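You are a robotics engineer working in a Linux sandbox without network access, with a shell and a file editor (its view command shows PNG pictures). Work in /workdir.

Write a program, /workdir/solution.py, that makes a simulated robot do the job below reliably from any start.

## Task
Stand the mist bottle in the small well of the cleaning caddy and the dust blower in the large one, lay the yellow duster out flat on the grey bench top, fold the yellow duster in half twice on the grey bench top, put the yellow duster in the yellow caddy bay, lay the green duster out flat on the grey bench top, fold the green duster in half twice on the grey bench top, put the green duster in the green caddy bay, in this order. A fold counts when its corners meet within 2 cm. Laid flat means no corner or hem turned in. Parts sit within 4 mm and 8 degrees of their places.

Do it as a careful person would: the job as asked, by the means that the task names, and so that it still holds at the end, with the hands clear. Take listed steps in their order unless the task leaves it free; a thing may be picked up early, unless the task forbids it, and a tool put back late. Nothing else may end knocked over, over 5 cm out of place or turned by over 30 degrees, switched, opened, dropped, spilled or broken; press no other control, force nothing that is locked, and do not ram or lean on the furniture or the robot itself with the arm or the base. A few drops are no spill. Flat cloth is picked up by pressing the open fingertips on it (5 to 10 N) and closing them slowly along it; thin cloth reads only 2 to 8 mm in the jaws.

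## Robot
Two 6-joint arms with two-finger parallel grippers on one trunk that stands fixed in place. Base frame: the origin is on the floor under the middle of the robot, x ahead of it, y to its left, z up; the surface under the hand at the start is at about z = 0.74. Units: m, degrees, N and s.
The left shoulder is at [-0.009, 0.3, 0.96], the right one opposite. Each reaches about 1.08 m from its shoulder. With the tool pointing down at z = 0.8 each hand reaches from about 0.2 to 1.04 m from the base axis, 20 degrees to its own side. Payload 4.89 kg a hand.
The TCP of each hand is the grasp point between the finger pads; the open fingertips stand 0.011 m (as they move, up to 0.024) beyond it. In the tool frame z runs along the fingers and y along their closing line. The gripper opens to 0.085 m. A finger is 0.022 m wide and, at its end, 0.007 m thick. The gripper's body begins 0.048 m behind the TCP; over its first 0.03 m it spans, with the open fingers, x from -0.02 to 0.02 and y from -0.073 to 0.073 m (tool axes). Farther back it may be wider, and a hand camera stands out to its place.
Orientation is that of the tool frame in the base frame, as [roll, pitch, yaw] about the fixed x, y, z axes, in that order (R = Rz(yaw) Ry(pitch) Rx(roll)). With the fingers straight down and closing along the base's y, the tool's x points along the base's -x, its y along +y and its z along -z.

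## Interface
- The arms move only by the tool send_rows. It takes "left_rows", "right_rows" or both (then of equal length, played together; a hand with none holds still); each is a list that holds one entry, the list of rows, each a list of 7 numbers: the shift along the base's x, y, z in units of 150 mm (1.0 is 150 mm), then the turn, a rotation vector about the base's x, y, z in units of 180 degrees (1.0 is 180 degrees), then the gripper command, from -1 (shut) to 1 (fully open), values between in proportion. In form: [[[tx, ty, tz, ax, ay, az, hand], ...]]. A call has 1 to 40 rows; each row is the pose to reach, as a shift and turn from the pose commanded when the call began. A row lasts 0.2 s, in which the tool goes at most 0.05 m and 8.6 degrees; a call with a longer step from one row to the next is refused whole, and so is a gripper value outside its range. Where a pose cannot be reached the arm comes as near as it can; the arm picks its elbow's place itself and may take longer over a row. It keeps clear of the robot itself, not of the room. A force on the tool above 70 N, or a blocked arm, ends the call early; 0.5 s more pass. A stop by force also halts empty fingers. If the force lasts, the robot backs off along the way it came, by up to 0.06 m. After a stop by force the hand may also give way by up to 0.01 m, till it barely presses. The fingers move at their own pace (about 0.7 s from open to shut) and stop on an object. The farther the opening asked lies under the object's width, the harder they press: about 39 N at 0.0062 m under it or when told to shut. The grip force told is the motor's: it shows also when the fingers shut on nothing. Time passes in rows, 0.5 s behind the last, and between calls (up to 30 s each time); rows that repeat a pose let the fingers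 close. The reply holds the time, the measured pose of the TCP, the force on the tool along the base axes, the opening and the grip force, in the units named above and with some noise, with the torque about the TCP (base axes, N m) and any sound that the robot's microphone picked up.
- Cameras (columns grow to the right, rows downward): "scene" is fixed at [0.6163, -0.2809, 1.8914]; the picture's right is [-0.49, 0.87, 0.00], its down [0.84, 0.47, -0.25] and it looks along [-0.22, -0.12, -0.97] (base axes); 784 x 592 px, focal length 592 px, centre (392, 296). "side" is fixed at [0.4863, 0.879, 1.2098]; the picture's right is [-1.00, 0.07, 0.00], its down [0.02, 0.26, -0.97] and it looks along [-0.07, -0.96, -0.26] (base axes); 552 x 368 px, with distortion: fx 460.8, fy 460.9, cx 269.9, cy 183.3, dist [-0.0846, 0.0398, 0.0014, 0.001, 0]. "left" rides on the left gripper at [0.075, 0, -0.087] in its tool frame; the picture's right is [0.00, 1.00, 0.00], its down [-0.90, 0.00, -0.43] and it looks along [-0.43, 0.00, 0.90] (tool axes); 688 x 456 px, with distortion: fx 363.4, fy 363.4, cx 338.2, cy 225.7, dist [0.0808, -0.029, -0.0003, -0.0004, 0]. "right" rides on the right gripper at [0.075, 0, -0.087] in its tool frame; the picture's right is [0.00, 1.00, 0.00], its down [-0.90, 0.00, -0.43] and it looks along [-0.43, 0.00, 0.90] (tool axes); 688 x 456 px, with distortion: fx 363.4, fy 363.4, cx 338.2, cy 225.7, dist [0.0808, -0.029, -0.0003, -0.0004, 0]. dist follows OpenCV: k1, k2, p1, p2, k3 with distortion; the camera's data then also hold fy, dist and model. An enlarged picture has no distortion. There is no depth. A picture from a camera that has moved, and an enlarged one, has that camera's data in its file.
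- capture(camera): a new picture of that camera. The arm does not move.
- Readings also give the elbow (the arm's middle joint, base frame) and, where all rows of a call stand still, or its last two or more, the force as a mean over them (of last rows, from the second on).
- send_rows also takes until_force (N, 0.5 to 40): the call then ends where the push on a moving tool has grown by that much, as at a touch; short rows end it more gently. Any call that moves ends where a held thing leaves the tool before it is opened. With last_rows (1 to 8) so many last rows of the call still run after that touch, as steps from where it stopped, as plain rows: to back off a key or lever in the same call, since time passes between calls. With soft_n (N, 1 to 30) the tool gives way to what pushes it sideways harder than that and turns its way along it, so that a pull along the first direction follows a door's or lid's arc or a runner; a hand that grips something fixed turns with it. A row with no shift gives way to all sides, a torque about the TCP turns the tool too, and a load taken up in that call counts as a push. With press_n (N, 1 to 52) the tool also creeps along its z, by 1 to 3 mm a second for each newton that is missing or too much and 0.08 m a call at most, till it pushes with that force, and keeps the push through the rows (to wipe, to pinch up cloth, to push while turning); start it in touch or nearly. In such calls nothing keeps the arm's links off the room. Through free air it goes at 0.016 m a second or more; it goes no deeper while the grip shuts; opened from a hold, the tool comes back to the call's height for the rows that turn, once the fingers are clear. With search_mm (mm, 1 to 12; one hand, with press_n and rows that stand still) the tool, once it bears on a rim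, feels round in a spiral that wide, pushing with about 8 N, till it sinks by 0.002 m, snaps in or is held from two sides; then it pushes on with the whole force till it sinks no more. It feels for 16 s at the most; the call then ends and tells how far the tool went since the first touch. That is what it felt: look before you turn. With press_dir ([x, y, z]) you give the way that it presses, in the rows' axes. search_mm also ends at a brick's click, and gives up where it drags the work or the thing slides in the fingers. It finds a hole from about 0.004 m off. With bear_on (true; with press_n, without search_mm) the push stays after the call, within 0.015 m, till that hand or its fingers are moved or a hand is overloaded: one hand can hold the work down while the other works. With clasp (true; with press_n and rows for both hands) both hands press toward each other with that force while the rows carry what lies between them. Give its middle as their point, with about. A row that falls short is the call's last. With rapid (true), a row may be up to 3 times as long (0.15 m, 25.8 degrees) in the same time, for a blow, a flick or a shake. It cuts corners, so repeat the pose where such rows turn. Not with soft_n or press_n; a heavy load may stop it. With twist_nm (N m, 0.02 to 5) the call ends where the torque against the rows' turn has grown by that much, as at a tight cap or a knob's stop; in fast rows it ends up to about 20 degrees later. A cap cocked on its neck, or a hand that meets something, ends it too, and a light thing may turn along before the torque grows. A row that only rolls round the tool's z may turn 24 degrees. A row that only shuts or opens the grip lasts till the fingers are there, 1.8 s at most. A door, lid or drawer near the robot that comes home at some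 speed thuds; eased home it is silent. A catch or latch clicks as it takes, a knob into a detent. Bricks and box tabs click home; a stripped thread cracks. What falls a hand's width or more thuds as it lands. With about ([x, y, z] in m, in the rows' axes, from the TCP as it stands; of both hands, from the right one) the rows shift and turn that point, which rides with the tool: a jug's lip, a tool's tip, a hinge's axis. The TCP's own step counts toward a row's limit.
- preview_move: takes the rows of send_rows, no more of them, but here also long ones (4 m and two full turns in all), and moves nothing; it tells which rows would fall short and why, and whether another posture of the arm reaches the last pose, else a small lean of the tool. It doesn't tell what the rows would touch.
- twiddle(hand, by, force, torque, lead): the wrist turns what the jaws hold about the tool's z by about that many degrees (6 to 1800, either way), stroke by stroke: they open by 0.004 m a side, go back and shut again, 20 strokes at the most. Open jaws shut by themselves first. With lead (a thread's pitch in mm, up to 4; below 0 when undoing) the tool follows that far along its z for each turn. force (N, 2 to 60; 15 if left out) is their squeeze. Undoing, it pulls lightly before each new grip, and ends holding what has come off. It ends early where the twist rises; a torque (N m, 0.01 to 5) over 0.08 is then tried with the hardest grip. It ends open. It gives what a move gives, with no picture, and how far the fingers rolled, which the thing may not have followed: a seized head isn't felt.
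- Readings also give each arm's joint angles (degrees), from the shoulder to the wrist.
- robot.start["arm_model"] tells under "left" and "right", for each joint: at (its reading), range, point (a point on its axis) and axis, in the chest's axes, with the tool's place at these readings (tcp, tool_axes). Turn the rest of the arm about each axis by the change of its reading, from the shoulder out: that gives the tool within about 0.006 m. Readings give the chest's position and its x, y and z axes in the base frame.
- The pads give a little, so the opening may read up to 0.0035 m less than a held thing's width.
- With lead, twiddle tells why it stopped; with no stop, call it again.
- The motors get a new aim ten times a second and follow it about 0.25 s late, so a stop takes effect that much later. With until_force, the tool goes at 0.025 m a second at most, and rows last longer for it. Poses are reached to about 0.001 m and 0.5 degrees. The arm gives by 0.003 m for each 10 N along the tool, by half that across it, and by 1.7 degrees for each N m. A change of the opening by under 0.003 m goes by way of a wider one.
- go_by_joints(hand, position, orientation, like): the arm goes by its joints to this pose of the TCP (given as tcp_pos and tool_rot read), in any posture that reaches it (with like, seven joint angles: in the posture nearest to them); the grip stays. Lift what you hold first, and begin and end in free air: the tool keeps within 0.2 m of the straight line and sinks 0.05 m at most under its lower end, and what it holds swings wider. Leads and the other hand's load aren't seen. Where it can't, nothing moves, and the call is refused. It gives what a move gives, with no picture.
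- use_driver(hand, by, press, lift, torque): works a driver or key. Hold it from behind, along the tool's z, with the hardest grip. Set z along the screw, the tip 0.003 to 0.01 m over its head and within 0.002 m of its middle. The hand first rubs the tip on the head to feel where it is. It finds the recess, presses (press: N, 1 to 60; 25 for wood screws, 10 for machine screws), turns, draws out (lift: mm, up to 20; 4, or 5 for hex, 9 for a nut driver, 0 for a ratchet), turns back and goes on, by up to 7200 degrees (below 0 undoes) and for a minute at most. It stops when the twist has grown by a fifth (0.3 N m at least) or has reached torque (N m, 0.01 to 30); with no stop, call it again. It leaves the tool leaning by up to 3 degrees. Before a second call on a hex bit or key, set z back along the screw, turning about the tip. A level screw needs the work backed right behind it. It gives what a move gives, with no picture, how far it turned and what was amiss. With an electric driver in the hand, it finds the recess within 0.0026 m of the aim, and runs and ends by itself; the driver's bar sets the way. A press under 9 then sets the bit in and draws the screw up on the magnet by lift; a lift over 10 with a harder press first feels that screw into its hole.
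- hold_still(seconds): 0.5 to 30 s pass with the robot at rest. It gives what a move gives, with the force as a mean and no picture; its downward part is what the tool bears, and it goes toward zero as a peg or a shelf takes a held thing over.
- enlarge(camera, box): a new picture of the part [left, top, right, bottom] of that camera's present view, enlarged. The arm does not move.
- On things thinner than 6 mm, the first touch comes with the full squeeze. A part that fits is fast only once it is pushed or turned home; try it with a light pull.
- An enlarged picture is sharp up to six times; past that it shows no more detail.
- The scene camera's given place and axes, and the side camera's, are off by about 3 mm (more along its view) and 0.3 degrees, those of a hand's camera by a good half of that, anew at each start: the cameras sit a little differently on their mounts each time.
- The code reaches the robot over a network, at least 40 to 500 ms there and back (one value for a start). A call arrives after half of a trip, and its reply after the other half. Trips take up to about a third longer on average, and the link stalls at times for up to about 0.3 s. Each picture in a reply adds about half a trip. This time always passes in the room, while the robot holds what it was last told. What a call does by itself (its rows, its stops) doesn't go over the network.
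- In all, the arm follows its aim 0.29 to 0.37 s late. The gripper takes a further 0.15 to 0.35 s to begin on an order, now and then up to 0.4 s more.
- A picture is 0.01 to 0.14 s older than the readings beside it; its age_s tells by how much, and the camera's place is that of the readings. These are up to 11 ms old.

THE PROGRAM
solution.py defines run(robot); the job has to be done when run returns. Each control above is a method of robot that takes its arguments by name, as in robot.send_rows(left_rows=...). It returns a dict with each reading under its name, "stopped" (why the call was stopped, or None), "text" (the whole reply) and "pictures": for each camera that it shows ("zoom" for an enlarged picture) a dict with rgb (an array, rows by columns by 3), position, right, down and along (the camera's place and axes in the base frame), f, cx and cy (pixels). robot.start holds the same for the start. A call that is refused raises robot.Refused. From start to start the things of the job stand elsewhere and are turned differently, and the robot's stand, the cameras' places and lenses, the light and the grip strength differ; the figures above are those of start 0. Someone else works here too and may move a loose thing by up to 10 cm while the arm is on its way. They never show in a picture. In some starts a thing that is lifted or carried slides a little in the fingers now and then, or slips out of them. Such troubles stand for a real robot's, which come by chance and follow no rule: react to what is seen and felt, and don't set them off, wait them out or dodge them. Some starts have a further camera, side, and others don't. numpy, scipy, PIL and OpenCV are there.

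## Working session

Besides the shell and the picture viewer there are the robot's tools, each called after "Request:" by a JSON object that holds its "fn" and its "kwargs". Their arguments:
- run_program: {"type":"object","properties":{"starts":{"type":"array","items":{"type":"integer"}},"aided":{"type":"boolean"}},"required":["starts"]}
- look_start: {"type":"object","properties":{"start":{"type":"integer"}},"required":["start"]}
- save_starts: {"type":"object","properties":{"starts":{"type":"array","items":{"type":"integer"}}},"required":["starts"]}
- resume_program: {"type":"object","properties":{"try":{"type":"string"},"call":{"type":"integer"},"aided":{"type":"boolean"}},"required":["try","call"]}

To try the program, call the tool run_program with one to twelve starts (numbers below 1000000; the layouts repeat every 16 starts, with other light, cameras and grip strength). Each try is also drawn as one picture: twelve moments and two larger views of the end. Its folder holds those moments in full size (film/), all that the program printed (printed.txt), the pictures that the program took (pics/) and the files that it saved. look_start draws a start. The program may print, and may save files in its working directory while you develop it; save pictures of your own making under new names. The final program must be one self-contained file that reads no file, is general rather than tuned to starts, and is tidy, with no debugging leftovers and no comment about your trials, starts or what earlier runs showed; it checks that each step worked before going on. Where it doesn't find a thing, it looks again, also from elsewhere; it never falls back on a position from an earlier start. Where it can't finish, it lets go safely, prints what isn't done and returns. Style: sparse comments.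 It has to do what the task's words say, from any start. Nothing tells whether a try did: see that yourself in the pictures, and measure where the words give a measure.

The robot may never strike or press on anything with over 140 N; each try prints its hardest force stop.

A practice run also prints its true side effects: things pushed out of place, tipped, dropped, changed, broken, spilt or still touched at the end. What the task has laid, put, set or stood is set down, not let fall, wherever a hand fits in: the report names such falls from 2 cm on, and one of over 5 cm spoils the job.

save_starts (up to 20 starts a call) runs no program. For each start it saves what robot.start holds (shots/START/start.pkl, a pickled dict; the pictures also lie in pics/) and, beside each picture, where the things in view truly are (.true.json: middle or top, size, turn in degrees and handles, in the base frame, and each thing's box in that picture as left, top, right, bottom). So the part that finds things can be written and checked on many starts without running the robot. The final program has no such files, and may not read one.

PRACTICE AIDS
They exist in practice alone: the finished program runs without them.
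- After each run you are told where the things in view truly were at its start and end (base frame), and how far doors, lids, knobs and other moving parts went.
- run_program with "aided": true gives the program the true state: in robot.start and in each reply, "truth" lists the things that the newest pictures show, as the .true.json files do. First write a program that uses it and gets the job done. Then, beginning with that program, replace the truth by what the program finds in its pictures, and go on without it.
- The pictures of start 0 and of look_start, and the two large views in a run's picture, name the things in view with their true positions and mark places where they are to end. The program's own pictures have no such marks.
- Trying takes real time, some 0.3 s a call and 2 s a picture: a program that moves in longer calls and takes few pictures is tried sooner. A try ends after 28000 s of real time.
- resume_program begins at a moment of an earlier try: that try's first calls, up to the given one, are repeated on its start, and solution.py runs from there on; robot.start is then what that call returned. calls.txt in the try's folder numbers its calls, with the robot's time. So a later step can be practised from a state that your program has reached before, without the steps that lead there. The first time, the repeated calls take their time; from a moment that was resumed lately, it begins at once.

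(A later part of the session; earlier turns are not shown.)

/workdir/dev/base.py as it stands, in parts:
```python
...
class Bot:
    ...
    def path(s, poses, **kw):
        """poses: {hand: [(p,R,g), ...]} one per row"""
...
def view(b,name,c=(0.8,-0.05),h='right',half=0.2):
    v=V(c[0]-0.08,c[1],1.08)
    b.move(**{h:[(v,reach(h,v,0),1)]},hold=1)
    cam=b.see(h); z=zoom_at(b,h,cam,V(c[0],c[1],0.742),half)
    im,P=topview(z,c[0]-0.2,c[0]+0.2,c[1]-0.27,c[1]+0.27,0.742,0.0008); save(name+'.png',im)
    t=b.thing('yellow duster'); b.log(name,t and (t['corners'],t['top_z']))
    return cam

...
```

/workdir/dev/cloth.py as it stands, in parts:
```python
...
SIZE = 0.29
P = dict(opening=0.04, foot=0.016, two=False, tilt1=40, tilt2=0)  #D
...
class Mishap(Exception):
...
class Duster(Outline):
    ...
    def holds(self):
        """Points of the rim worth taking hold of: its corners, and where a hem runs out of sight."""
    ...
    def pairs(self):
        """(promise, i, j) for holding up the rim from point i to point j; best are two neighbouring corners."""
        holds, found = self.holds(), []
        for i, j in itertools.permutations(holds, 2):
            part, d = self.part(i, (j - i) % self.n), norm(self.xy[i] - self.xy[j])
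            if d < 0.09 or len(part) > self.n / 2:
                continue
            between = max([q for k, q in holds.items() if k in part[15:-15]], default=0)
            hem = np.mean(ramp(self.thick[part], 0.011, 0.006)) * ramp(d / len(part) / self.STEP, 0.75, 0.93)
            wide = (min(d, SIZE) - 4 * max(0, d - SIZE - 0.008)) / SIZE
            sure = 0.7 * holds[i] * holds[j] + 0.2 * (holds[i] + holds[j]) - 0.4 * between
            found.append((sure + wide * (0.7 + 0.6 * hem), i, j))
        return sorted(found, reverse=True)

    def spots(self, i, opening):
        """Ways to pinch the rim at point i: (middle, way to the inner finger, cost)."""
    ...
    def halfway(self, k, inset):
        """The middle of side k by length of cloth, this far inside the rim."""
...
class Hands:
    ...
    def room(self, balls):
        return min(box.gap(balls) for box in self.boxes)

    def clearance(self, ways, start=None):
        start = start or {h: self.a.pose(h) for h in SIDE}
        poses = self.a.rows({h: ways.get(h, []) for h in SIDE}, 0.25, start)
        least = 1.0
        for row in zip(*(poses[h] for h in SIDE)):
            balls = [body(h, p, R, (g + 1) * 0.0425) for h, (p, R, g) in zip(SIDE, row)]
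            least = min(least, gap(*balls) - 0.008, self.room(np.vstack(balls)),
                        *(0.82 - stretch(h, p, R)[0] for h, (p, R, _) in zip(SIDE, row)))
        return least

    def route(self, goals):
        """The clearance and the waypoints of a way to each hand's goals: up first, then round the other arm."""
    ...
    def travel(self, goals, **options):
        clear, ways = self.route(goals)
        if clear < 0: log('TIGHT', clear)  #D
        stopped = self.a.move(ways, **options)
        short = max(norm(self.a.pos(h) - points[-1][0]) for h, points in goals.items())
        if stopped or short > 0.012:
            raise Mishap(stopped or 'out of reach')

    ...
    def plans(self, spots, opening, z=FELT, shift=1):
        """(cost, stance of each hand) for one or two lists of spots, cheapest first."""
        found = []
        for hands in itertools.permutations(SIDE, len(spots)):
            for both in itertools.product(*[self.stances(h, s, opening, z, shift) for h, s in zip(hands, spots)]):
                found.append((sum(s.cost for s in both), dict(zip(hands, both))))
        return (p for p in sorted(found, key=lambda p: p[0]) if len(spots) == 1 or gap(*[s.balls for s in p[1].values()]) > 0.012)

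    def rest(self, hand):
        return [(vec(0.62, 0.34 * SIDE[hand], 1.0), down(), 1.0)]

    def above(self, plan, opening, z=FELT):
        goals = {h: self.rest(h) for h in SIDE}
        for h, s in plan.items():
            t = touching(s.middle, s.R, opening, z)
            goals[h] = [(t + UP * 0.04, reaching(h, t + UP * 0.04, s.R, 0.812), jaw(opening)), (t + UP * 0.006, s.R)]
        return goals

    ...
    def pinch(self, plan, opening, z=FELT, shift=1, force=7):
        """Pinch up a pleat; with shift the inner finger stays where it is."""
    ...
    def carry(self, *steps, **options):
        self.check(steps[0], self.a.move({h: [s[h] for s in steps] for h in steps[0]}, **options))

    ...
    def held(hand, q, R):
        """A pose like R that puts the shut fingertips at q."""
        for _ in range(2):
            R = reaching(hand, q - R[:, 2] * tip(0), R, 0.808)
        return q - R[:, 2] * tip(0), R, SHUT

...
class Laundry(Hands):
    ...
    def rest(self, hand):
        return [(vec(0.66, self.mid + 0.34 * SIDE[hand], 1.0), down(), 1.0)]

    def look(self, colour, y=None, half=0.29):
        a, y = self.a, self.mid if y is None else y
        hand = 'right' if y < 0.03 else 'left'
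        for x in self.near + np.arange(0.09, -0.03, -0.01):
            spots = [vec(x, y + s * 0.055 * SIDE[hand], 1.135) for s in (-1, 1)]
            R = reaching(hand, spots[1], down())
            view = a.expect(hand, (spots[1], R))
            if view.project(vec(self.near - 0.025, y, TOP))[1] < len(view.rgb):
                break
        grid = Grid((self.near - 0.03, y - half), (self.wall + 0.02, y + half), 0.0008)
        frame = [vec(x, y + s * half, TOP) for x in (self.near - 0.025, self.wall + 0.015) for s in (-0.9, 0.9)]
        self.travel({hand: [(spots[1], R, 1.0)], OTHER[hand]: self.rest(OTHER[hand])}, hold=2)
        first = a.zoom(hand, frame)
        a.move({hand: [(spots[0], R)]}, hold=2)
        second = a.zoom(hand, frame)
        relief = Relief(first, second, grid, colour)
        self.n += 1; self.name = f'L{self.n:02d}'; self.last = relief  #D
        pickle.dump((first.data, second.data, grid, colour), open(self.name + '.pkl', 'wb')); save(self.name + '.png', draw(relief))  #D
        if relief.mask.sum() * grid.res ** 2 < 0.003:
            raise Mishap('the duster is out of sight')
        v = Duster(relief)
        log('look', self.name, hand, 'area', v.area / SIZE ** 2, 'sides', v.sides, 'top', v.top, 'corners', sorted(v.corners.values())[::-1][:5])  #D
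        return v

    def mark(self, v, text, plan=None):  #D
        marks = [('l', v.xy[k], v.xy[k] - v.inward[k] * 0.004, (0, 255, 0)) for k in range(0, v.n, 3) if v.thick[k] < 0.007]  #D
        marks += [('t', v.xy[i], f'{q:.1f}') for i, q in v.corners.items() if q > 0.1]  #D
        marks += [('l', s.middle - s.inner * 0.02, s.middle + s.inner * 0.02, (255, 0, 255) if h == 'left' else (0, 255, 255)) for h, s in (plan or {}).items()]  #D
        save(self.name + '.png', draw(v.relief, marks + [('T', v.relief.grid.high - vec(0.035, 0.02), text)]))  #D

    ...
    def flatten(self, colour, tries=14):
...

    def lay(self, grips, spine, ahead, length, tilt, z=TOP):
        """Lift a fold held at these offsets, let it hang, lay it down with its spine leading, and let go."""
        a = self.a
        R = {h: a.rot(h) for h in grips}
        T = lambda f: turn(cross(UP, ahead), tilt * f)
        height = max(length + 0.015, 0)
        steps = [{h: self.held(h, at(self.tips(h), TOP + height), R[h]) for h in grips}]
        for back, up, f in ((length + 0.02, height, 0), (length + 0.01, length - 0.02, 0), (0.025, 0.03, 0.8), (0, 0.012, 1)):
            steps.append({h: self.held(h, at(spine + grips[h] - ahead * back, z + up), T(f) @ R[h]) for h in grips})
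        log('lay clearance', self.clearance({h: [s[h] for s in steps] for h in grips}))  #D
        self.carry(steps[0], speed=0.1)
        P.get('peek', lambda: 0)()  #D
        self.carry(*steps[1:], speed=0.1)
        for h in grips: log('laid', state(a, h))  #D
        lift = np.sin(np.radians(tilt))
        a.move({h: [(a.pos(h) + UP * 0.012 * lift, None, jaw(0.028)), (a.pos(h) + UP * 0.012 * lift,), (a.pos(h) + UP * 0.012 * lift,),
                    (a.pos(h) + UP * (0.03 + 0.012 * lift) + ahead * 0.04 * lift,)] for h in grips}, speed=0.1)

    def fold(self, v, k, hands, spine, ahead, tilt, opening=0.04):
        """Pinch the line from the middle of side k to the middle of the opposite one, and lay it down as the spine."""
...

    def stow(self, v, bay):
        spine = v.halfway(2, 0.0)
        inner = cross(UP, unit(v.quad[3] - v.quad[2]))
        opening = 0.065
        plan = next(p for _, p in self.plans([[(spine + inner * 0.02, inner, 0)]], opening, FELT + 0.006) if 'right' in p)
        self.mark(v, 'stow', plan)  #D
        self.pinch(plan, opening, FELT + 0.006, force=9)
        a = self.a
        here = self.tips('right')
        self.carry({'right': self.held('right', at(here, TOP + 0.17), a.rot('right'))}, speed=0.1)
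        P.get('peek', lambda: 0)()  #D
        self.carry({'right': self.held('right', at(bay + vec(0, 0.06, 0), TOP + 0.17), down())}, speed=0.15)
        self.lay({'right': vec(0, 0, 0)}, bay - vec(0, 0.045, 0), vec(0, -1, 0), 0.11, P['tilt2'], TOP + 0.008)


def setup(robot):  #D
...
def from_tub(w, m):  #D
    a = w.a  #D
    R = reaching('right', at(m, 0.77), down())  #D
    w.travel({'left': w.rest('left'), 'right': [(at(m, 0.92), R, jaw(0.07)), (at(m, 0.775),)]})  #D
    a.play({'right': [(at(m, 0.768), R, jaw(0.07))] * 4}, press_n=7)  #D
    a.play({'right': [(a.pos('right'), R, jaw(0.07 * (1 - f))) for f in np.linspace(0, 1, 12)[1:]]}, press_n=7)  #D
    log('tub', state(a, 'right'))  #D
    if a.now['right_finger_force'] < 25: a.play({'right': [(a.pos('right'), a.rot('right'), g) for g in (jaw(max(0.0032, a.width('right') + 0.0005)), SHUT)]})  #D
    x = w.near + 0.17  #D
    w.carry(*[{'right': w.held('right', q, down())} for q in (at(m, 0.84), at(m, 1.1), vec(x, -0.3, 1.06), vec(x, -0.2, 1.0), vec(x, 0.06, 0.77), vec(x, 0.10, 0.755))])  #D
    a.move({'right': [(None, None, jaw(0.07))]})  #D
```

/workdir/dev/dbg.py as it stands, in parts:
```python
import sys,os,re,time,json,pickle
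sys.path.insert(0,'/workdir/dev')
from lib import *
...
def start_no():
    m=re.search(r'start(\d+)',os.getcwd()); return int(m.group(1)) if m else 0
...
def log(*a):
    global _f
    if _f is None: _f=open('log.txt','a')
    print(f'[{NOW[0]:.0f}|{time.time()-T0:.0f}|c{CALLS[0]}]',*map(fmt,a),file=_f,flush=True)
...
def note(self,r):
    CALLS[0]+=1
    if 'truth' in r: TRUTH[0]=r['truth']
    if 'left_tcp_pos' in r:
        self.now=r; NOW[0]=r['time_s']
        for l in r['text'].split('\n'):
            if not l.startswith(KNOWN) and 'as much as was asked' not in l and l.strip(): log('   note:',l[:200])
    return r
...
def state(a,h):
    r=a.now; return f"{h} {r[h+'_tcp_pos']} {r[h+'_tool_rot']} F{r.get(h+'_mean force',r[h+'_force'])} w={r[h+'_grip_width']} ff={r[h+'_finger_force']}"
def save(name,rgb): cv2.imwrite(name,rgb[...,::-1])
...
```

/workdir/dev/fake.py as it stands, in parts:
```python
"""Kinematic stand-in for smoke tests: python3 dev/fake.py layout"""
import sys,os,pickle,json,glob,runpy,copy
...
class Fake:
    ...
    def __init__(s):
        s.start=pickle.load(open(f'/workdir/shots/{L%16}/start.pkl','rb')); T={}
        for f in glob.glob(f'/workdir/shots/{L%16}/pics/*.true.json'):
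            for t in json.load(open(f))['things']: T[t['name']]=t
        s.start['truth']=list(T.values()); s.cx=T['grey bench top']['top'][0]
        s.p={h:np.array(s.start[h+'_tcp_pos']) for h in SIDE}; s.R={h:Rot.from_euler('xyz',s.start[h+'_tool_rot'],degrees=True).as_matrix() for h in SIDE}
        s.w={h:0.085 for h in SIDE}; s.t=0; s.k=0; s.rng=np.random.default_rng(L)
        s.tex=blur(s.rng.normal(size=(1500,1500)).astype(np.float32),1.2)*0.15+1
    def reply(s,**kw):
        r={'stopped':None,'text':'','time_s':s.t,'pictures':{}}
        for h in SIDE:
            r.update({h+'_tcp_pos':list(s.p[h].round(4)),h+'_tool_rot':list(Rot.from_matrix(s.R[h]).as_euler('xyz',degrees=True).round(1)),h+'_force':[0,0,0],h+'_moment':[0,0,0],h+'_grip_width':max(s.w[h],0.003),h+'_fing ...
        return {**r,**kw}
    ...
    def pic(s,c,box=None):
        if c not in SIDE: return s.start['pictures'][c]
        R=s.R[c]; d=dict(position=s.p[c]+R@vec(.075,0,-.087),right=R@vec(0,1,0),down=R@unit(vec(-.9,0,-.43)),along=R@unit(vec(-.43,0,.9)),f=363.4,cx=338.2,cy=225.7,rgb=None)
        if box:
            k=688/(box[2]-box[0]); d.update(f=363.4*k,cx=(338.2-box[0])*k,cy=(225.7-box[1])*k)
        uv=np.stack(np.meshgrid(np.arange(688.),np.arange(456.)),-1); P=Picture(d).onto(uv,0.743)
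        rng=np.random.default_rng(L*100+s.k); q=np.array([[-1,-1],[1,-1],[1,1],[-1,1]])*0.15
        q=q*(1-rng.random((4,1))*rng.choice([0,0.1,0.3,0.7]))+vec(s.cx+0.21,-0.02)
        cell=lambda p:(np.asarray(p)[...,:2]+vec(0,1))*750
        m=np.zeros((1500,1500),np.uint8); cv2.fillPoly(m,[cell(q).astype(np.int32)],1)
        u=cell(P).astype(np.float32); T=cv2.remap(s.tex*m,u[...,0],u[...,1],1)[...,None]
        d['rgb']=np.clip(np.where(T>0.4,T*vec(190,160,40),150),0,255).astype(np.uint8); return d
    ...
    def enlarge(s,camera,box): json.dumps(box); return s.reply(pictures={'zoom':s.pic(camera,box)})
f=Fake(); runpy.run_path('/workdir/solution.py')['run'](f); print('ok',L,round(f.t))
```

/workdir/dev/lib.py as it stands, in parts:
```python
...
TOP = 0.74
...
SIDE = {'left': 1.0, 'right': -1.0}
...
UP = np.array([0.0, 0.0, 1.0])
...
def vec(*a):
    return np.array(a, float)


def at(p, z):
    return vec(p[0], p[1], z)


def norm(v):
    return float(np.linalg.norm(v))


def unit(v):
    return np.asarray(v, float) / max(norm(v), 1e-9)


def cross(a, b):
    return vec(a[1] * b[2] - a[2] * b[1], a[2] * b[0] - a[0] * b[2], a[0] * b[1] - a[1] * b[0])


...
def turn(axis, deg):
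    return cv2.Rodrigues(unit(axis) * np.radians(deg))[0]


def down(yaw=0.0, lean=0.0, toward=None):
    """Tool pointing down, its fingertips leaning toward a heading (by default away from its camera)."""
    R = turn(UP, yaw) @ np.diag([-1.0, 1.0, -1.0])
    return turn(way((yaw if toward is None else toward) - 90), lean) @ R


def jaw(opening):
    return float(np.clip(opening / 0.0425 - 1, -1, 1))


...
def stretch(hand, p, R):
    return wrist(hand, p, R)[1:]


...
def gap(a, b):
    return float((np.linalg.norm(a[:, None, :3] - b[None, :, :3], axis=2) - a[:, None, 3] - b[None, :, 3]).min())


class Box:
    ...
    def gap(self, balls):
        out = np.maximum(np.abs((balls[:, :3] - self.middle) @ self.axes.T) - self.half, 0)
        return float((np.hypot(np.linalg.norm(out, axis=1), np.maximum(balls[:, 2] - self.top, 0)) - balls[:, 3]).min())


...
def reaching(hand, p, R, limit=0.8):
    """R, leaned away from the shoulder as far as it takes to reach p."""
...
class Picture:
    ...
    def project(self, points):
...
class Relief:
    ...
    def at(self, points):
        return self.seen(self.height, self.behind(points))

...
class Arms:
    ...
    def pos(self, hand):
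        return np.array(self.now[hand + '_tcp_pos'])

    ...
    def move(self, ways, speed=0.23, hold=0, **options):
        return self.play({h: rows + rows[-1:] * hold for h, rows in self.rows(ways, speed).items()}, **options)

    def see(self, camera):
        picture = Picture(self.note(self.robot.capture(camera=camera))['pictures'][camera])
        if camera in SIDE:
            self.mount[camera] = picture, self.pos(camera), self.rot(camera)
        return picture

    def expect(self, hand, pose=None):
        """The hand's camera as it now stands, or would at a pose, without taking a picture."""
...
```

View /tmp/m.png

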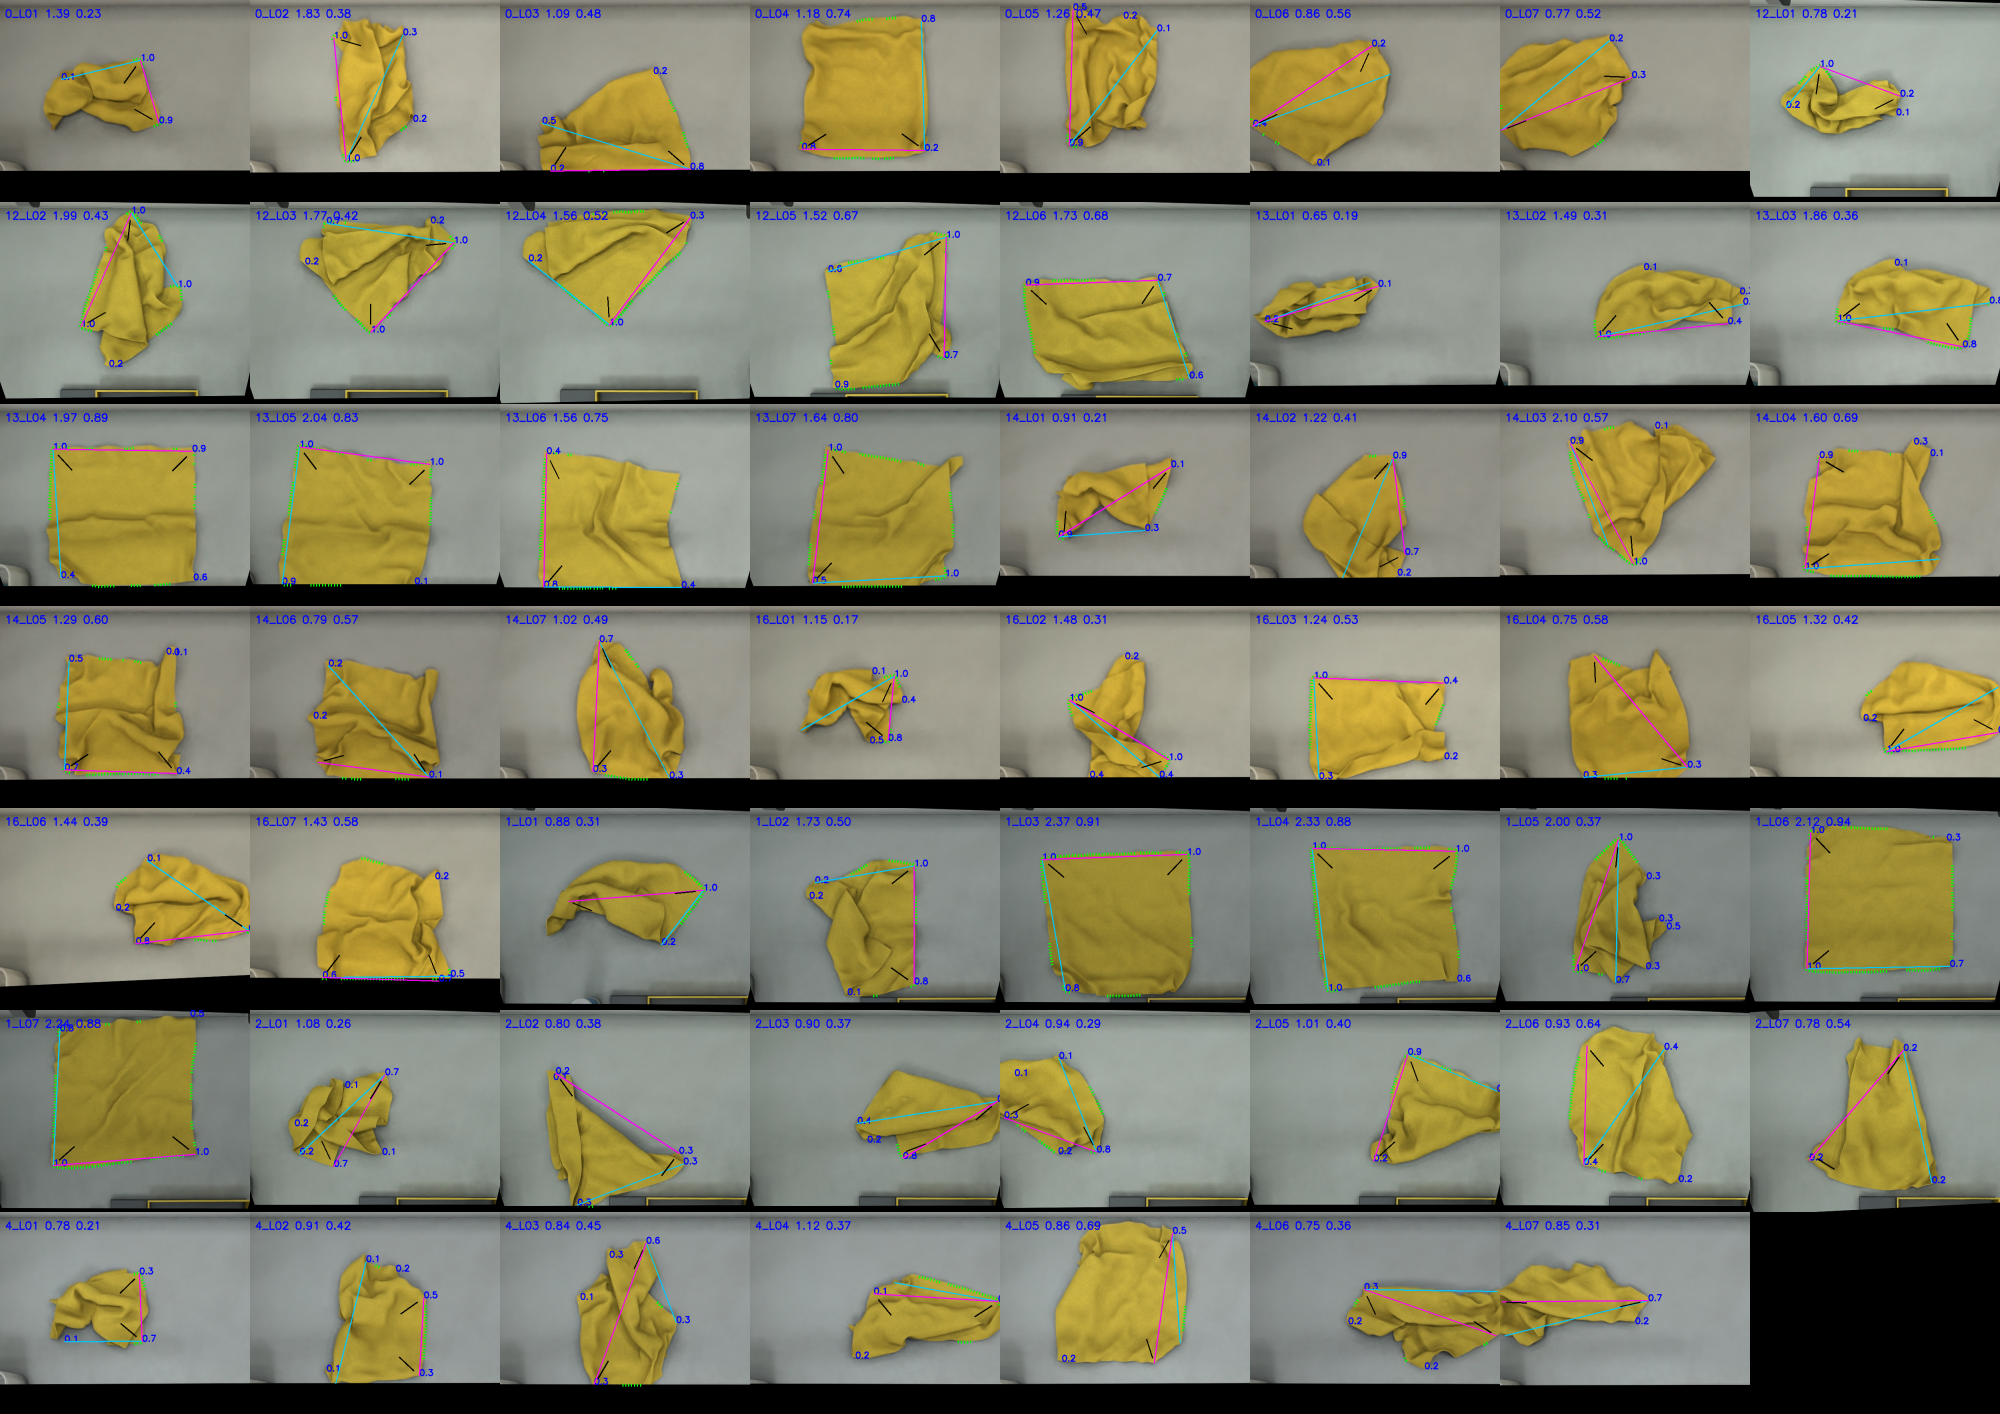

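```bash
cd /workdir; python3 - <<'E'
s=open('dev/cloth.py').read()
s=s.replace("""            sure = 0.7 * holds[i] * holds[j] + 0.2 * (holds[i] + holds[j]) - 0.4 * between
""","""            beyond = max(0, cv2.contourArea(self.xy[part, :2].astype(np.float32), True)) / SIZE ** 2
            sure = 0.7 * holds[i] * holds[j] + 0.2 * (holds[i] + holds[j]) - 0.4 * between - 1.5 * beyond
""")
open('dev/cloth.py','w').write(s)
s=open('dev/fake.py').read()
s=s.replace("        s.w={h:0.085","        s.start['pictures']={k:v for k,v in s.start['pictures'].items()}\n        s.w={h:0.085")
s=s.replace("rng.choice([0,0.1,0.3,0.7])","rng.choice([0.03,0.15,0.3,0.7])").replace("[-1,1]])*0.15","[-1,1]])*0.145")
s=s.replace("max(s.w[h],0.003)","max(s.w[h],0.003)")
open('dev/fake.py','w').write(s)
E
cat >> dev/dbg.py <<'E'

def peeker(robot,a):
    n=[0]
    def peek(points=None):
        cam='side' if 'side' in robot.start['pictures'] else 'scene'
        pic=Picture(robot.start['pictures'][cam]); c=at(a.pos('right')+vec(0,0.04,0),0.84) if points is None else points
        uv=pic.project(c); H,W=pic.rgb.shape[:2]; w=0.22*pic.f[0]/norm(c-pic.pos); h=w*H/W
        m=np.clip(uv,[w,h],[W-w,H-h]); box=[int(x) for x in (m[0]-w,m[1]-h,m[0]+w,m[1]+h)]
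        n[0]+=1; save(f'P{n[0]:02d}.png',a.note(robot.enlarge(camera=cam,box=box))['pictures']['zoom']['rgb'])
    return peek
E
cat > solution.py <<'E'
import sys; sys.path.insert(0,'/workdir/dev')
from cloth import *
@guarded
def run(robot):
    w,T=setup(robot); S=start_no(); a=w.a
    k=[0,3,4,12,13,1,11,15,16,19,20,29].index(S)
    P.update(opening=(0.035,0.05)[k%2],foot=(0.015,0.024)[k//2%2],tilt1=40,tilt2=(0,0,35)[k%3],two=k//4%2==0 if k<8 else k%2==0,limit=1000,peek=peeker(robot,a))
    log({k:v for k,v in P.items() if k!='peek'})
    from_tub(w,np.array(T['yellow duster']['centre']))
    v=w.flatten('yellow',9)
    if v is None:
        v=w.look('yellow')
        if v.area<0.8*SIZE**2: return
    w.fold(v,0,2,vec(w.near+0.1,w.mid,0),vec(-1,0,0),P['tilt1'])
    v=w.look('yellow')
    w.fold(v,1,1+P['two'],vec(w.near+0.14,w.mid-0.1,0),vec(0,-1,0),P['tilt2'])
    v=w.look('yellow')
    bay=at(T['yellow caddy bay']['top'],0)
    w.stow(v,bay)
    w.travel({'right':[(at(bay-vec(0.03,0,0),1.0),down(),1.0)]},hold=2)
    save('B.png',a.see('right').rgb)
E
for L in 0 3 12 13 29; do python3 dev/fake.py $L 2>&1 | tail -5; done; cut -c1-170 /tmp/fake/000_start13/log.txt | grep -v -E "pressed|pinched" | head -60
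```

```text
    w.fold(v,0,2,vec(w.near+0.1,w.mid,0),vec(-1,0,0),P['tilt1'])
    ~~~~~~^^^^^^^^^^^^^^^^^^^^^^^^^^^^^^^^^^^^^^^^^^^^^^^^^^^^^^
  File "/workdir/dev/cloth.py", line 473, in fold
    raise Mishap('the fold is out of reach')
cloth.Mishap: the fold is out of reach
  far right [0.773 0.008 1.135] 0.833 22
  arms close -0.009636663975649593 {'left': array([ 0.93438277, -0.14079112,  0.76667589]), 'right': array([ 0.68368073, -0.14994763,  0.7736239 ])}
  arms close -0.016224965919867947 {'left': array([ 0.93438277, -0.14079112,  0.79667589]), 'right': array([ 0.68368073, -0.14994763,  0.8036239 ])}
  far right [0.773 0.008 1.135] 0.833 22
ok 3 109
ok 12 94
  far right [0.773 0.008 1.135] 0.833 22
  far right [0.773 0.008 1.135] 0.833 22
  far right [0.773 0.008 1.135] 0.833 22
  far right [0.773 0.008 1.135] 0.833 22
ok 13 109
  far right [0.773 0.008 1.135] 0.833 22
  far right [0.773 0.008 1.135] 0.833 22
  far right [0.773 0.008 1.135] 0.833 22
  far right [0.773 0.008 1.135] 0.833 22
ok 29 118
[0|0|c0] {opening:0.035 foot:0.015 two:False tilt1:40 tilt2:0 limit:1000}
[0|0|c0] TIGHT -0.012
[8|0|c3] tub right [np.float64(0.649), np.float64(-0.582), np.float64(0.768)] [np.float64(180.0), np.float64(0.0), np.float64(180.0)] F[0, 0, 0] w=0.003 ff=40
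[20|1|c9] look L01 right area 0.8554 sides [0.271,0.265,0.265,0.268] top 0.003853 corners (1 1 1 1)
[26|2|c12] drawn 2 0.03295 left [np.float64(0.7165), np.float64(-0.136), np.float64(0.7743)] [np.float64(-180.0), np.float64(16.0), np.float64(-179.1)] F[0, 0, 0] w=0.003
[33|2|c15] drawn 0 0.0268 left [np.float64(0.9879), np.float64(0.0995), np.float64(0.7743)] [np.float64(-180.0), np.float64(16.0), np.float64(-178.7)] F[0, 0, 0] w=0.003 
[39|3|c19] look L02 right area 0.8897 sides [0.262,0.274,0.281,0.273] top 0.003856 corners (1 1 1 1)
[45|3|c22] drawn 0 0.03594 left [np.float64(0.9854), np.float64(0.094), np.float64(0.7743)] [np.float64(-180.0), np.float64(16.0), np.float64(-179.4)] F[0, 0, 0] w=0.003 
[50|5|c26] look L03 right area 0.9714 sides [0.282,0.284,0.286,0.285] top 0.003729 corners (1 1 1 1)
[58|5|c29] lay clearance 0.003762
[64|5|c32] laid left [np.float64(0.7648), np.float64(0.0817), np.float64(0.7702)] [np.float64(140.0), np.float64(-0.0), np.float64(91.3)] F[0, 0, 0] w=0.003 ff=40
[64|5|c32] laid right [np.float64(0.7707), np.float64(-0.1764), np.float64(0.7701)] [np.float64(140.0), np.float64(-0.0), np.float64(91.3)] F[0, 0, 0] w=0.003 ff=40
[71|6|c37] look L04 right area 0.3515 sides [0.189,0.193,0.198,0.189] top 0.004402 corners (0.4831 0.3243 0.1777 0.09328)
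[76|6|c40] lay clearance 0.01887
[82|6|c43] laid right [np.float64(0.823), np.float64(-0.147), np.float64(0.7757)] [np.float64(180.0), np.float64(-0.0), np.float64(-154.8)] F[0, 0, 0] w=0.003 ff=40
[89|7|c48] look L05 right area 0.7588 sides [0.223,0.255,0.281,0.252] top 0.00403 corners (1 1 1 0.8425)
[101|7|c54] lay clearance 0.0006849
[105|7|c57] laid right [np.float64(0.585), np.float64(-0.287), np.float64(0.7837)] [np.float64(180.0), np.float64(-0.0), np.float64(-180.0)] F[0, 0, 0] w=0.003 ff=40
```

```bash
cd /workdir; python3 - <<'E'
s=open('dev/cloth.py').read()
s=s.replace("""for s in (-1, 1)]
            R = reaching(hand, spots[1], down())
            view = a.expect(hand, (spots[1], R))""","""for s in (-1, 1)]
            R = reaching(hand, spots[0], down())
            view = a.expect(hand, (spots[1], R))""")
s=s.replace("""            least = min(least, gap(*balls) - 0.008, self.room(np.vstack(balls)),
                        *(0.82 - stretch(h, p, R)[0] for h, (p, R, _) in zip(SIDE, row)))
""","""            gaps = gap(*balls) - 0.008, self.room(np.vstack(balls)), *(0.82 - stretch(h, p, R)[0] for h, (p, R, _) in zip(SIDE, row))
            if min(gaps) < least: self.why = gaps, row[0][0], row[1][0]  #D
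            least = min(least, *gaps)
""")
s=s.replace("if clear < 0: log('TIGHT', clear)  #D","if clear < 0: self.clearance(ways); log('TIGHT', self.why)  #D")
s=s.replace("R = reaching('right', at(m, 0.77), down())  #D","R = reaching('right', at(m, 0.92), reaching('right', at(m, 0.77), down()))  #D")
open('dev/cloth.py','w').write(s)
s=open('dev/fake.py').read()
s=s.replace("list(s.p[h].round(4))","s.p[h].round(4).tolist()").replace("list(Rot.from_matrix(s.R[h]).as_euler('xyz',degrees=True).round(1))","Rot.from_matrix(s.R[h]).as_euler('xyz',degrees=True).round(1).tolist()")
open('dev/fake.py','w').write(s)
E
for L in 0 3 4 12 13 1 11 29; do python3 dev/fake.py $L 2>&1 | tail -3; grep -E "TIGHT|cannot|MISHAP|clearance -" /tmp/fake/000_start$L/log.txt | cut -c1-200; done; cut -c1-170 /tmp/fake/000_start0/log.txt | grep -v -E "pressed|pinched" | head -40
```

```text
ok 0 157
[0|0|c0] TIGHT ((0.8829 -0.012 0.2544 0.3243) [0.66,0.34,1.] [0.555,-0.772,0.775])
ok 3 118
[0|0|c0] TIGHT ((0.8425 -0.012 0.2473 0.3649) [0.66,0.293,1.] [0.513,-0.762,0.775])
  far left [ 0.933 -0.107  0.747] 1.058 13
  far left [ 0.933 -0.13   0.798] 1.08 11
ok 4 112
[0|0|c0] TIGHT ((0.8574 -0.012 0.2544 0.377) [0.66,0.34,1.] [0.534,-0.71,0.775])
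[74|5|c35] lay clearance -0.2409
[83|5|c39] TIGHT ((0.06748 -0.052 -0.37 0.3574) [0.933,-0.13,0.95] [0.685,-0.137,0.95])
[104|6|c49] lay clearance -0.004989
ok 12 94
[0|0|c0] TIGHT ((0.5769 -0.012 0.2544 0.3951) [0.66,0.34,1.] [0.595,-0.363,0.775])
ok 13 108
[0|0|c0] TIGHT ((0.7053 -0.012 0.2473 0.3207) [0.66,0.293,1.] [0.649,-0.582,0.775])
ok 1 80
[0|0|c0] TIGHT ((0.8303 -0.012 0.2544 0.5356) [0.66,0.34,1.] [0.36,-0.687,0.775])
[72|3|c37] lay clearance -0.004989
ok 11 114
[0|0|c0] TIGHT ((0.805 -0.012 0.2544 0.571) [0.66,0.34,1.] [0.342,-0.656,0.775])
ok 29 118
[0|0|c0] TIGHT ((0.7053 -0.012 0.2473 0.3207) [0.66,0.293,1.] [0.649,-0.582,0.775])
[109|6|c56] lay clearance -0.004989
[0|0|c0] {opening:0.035 foot:0.015 two:True tilt1:40 tilt2:0 limit:1000}
[0|0|c0] TIGHT ((0.8829 -0.012 0.2544 0.3243) [0.66,0.34,1.] [0.555,-0.772,0.775])
[8|0|c3] tub right [0.555, -0.772, 0.768] [180.0, 0.0, 180.0] F[0, 0, 0] w=0.003 ff=40
[21|1|c9] look L01 right area 0.8824 sides [0.269,0.281,0.276,0.264] top 0.00425 corners (1 1 0.7 0.5355 0.2123)
[27|1|c12] drawn 3 0.03397 left [0.9586, 0.1052, 0.7743] [-180.0, 16.0, -177.6] F[0, 0, 0] w=0.003 ff=40 right [0.9698, -0.1606, 0.7743] [180.0, 16.0, -177.6] F[0, 0, 0] 
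[32|2|c16] look L02 right area 0.8071 sides [0.267,0.268,0.255,0.255] top 0.00401 corners (1 1 0.9643 0.8686 0)
[38|3|c19] drawn 3 0.04314 left [0.9562, 0.1057, 0.7743] [-180.0, 16.0, -178.0] F[0, 0, 0] w=0.003 ff=40 right [0.9656, -0.1601, 0.7743] [-180.0, 16.0, -178.0] F[0, 0, 0]
[42|3|c22] drawn 1 0.02955 left [0.7333, 0.1225, 0.7722] [180.0, 0.0, -175.8] F[0, 0, 0] w=0.003 ff=40 right [0.7527, -0.1428, 0.7721] [-180.0, 0.0, -175.8] F[0, 0, 0] w=
[47|4|c26] look L03 right area 0.6642 sides [0.242,0.243,0.234,0.236] top 0.004748 corners (1 1 0.9792 0.9481)
[47|4|c26] option 2.223 [0.727,-0.152] [0.959,-0.123] 13 1.969
[47|4|c26] option 2.171 [0.748,0.09] [0.727,-0.152] 13 2.021
[47|4|c26] option 2.126 [0.989,0.111] [0.748,0.09] 13 2.021
[47|4|c26] option 2.116 [0.959,-0.123] [0.989,0.111] 13 2.021
[61|5|c31] taut 0.2013 pull 0 spin 7.171 away False 0.003 0.003
[65|5|c32] laid True left [0.7346, 0.1017, 0.7735] [180.0, -8.0, -128.1] F[0, 0, 0] w=0.003 ff=40 right [0.7325, -0.0992, 0.7721] [180.0, -0.0, 143.6] F[0, 0, 0] w=0.003 
[73|6|c38] look L04 right area 0.7773 sides [0.274,0.269,0.24,0.241] top 0.004424 corners (1 1 1 0.7334)
[73|6|c38] option 2.425 [0.994,0.115] [0.72,0.115] 13 2.174
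[73|6|c38] option 2.304 [0.72,0.115] [0.723,-0.154] 13 2.179
[86|6|c43] taut 0.2249 pull 0 spin -0.3052 away False 0.003 0.003
[91|6|c44] laid True left [0.7296, 0.111, 0.7722] [180.0, 0.0, -135.4] F[0, 0, 0] w=0.003 ff=40 right [0.7295, -0.1109, 0.7722] [-180.0, 0.0, 138.1] F[0, 0, 0] w=0.003 ff
[98|7|c50] look L05 right area 0.951 sides [0.289,0.285,0.284,0.289] top 0.004086 corners (1 1 0.7 0.4921 0.4013)
[105|7|c53] lay clearance 0.003701
[111|7|c56] laid left [0.7674, 0.1294, 0.7701] [140.0, 0.0, 90.2] F[0, 0, 0] w=0.003 ff=40
[111|7|c56] laid right [0.7681, -0.1295, 0.7701] [140.0, 0.0, 90.1] F[0, 0, 0] w=0.003 ff=40
[118|8|c61] look L06 right area 0.5475 sides [0.251,0.242,0.178,0.192] top 0.004803 corners (1 1 1 0.4412)
[125|9|c64] lay clearance 0.002918
[130|9|c67] laid left [0.72, -0.105, 0.7736] [180.0, 24.0, -177.3] F[0, 0, 0] w=0.003 ff=40
[130|9|c67] laid right [0.9099, -0.0958, 0.7747] [179.9, 16.0, -177.3] F[0, 0, 0] w=0.003 ff=40
[137|10|c72] look L07 right area 0.9558 sides [0.284,0.285,0.285,0.287] top 0.004511 corners (1 1 1 0.2851 0.1167)
[149|10|c78] lay clearance 0.0006849
[154|10|c81] laid right [0.585, -0.237, 0.7836] [180.0, -0.0, 180.0] F[0, 0, 0] w=0.003 ff=40
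```

```bash
cd /workdir; python3 - <<'E'
s=open('dev/cloth.py').read()
a=s.index('    def lay(self, grips'); b=s.index('    def stow(self')
s=s[:a]+'''    def laying(self, plan, spine, ahead, length, tilt, z=TOP):
        """The steps that lift a pinched fold, let it hang, and lay it down with its spine leading."""
        middle = sum(s.middle for s in plan.values()) / len(plan)
        steps = [{h: self.held(h, at(s.middle, TOP + length + 0.015), s.R) for h, s in plan.items()}]
        for back, up, f in ((length + 0.02, length + 0.015, 0), (length + 0.01, length - 0.02, 0), (0.025, 0.03, 0.8), (0, 0.012, 1)):
            T = turn(cross(UP, ahead), tilt * f)
            steps.append({h: self.held(h, at(spine + s.middle - middle - ahead * back, z + up), T @ s.R) for h, s in plan.items()})
        return steps

    def lay(self, steps, ahead, tilt):
        a = self.a
        self.carry(steps[0], speed=0.1)
        P.get('peek', lambda: 0)()  #D
        self.carry(*steps[1:], speed=0.1)
        for h in steps[0]: log('laid', state(a, h))  #D
        lift = np.sin(np.radians(tilt))
        a.move({h: [(a.pos(h) + UP * 0.012 * lift, None, jaw(0.028))] for h in steps[0]}, speed=0.1)
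        a.move({h: [(a.pos(h) + UP * 0.03 + ahead * 0.04 * lift,)] for h in steps[0]}, speed=0.1)

    def fold(self, v, k, hands, spine, ahead, tilt, opening=0.04):
        """Pinch the line from the middle of side k to the middle of the opposite one, and lay it down as the spine."""
        ends = [v.halfway(j, 0.014) for j in (k, k + 2)]
        across = unit(cross(UP, ends[0] - ends[1]))
        ahead = across * np.sign(across @ ahead)
        spots = [[(p, across, 0)] for p in (ends if hands == 2 else [sum(ends) / 2])]
        for _, plan in itertools.islice(self.plans(spots, opening, shift=0), 60):
            steps = self.laying(plan, spine, ahead, SIZE / 2 - opening / 2, tilt)
            start = {h: steps[0].get(h, self.rest(h)[0]) for h in SIDE}
            if self.clearance({h: [s[h] for s in steps] for h in plan}, start) > 0 and self.route(self.above(plan, opening))[0] > 0:
                self.mark(v, 'fold', plan)  #D
                self.pinch(plan, opening, shift=0, force=9)
                return self.lay(steps, ahead, tilt)
        raise Mishap('the fold is out of reach')

'''+s[b:]
s=s.replace("""        self.lay({'right': vec(0, 0, 0)}, bay - vec(0, 0.045, 0), vec(0, -1, 0), 0.11, P['tilt2'], TOP + 0.008)""","""        there = {'right': plan['right']._replace(middle=bay + vec(0, 0.06, 0), R=down())}
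        self.lay(self.laying(there, bay - vec(0, 0.045, 0), vec(0, -1, 0), 0.115, P['tilt2'], TOP + 0.008)[1:], vec(0, -1, 0), P['tilt2'])""")
open('dev/cloth.py','w').write(s)
s=open('solution.py').read()
s=s.replace("""    w.fold(v,1,1+P['two'],vec(w.near+0.14,w.mid-0.1,0),vec(0,-1,0),P['tilt2'])
""","""    try: w.fold(v,1,1+P['two'],vec(w.near+0.14,w.mid-0.1,0),vec(0,-1,0),P['tilt2'])
    except Mishap as e:
        log('MISHAP',e)
        if 'reach' not in str(e): raise
        w.fold(v,1,1,vec(w.near+0.14,w.mid-0.1,0),vec(0,-1,0),P['tilt2'])
""")
open('solution.py','w').write(s)
E
for L in 0 3 4 12 13 1 11 29; do python3 dev/fake.py $L 2>&1 | tail -3; grep -E "TIGHT|cannot|MISHAP|clearance -" /tmp/fake/000_start$L/log.txt | tail -n +2| cut -c1-200; done
```

```text
ok 0 158
ok 3 118
ok 4 108
[67|4|c33] MISHAP the fold is out of reach
ok 12 95
ok 13 109
ok 1 82
[56|2|c29] TIGHT ((-0.00355 0.116 0.00872 0.2544) [0.767,-0.133,0.84] [0.66,-0.34,1.])
ok 11 116
ok 29 118
```

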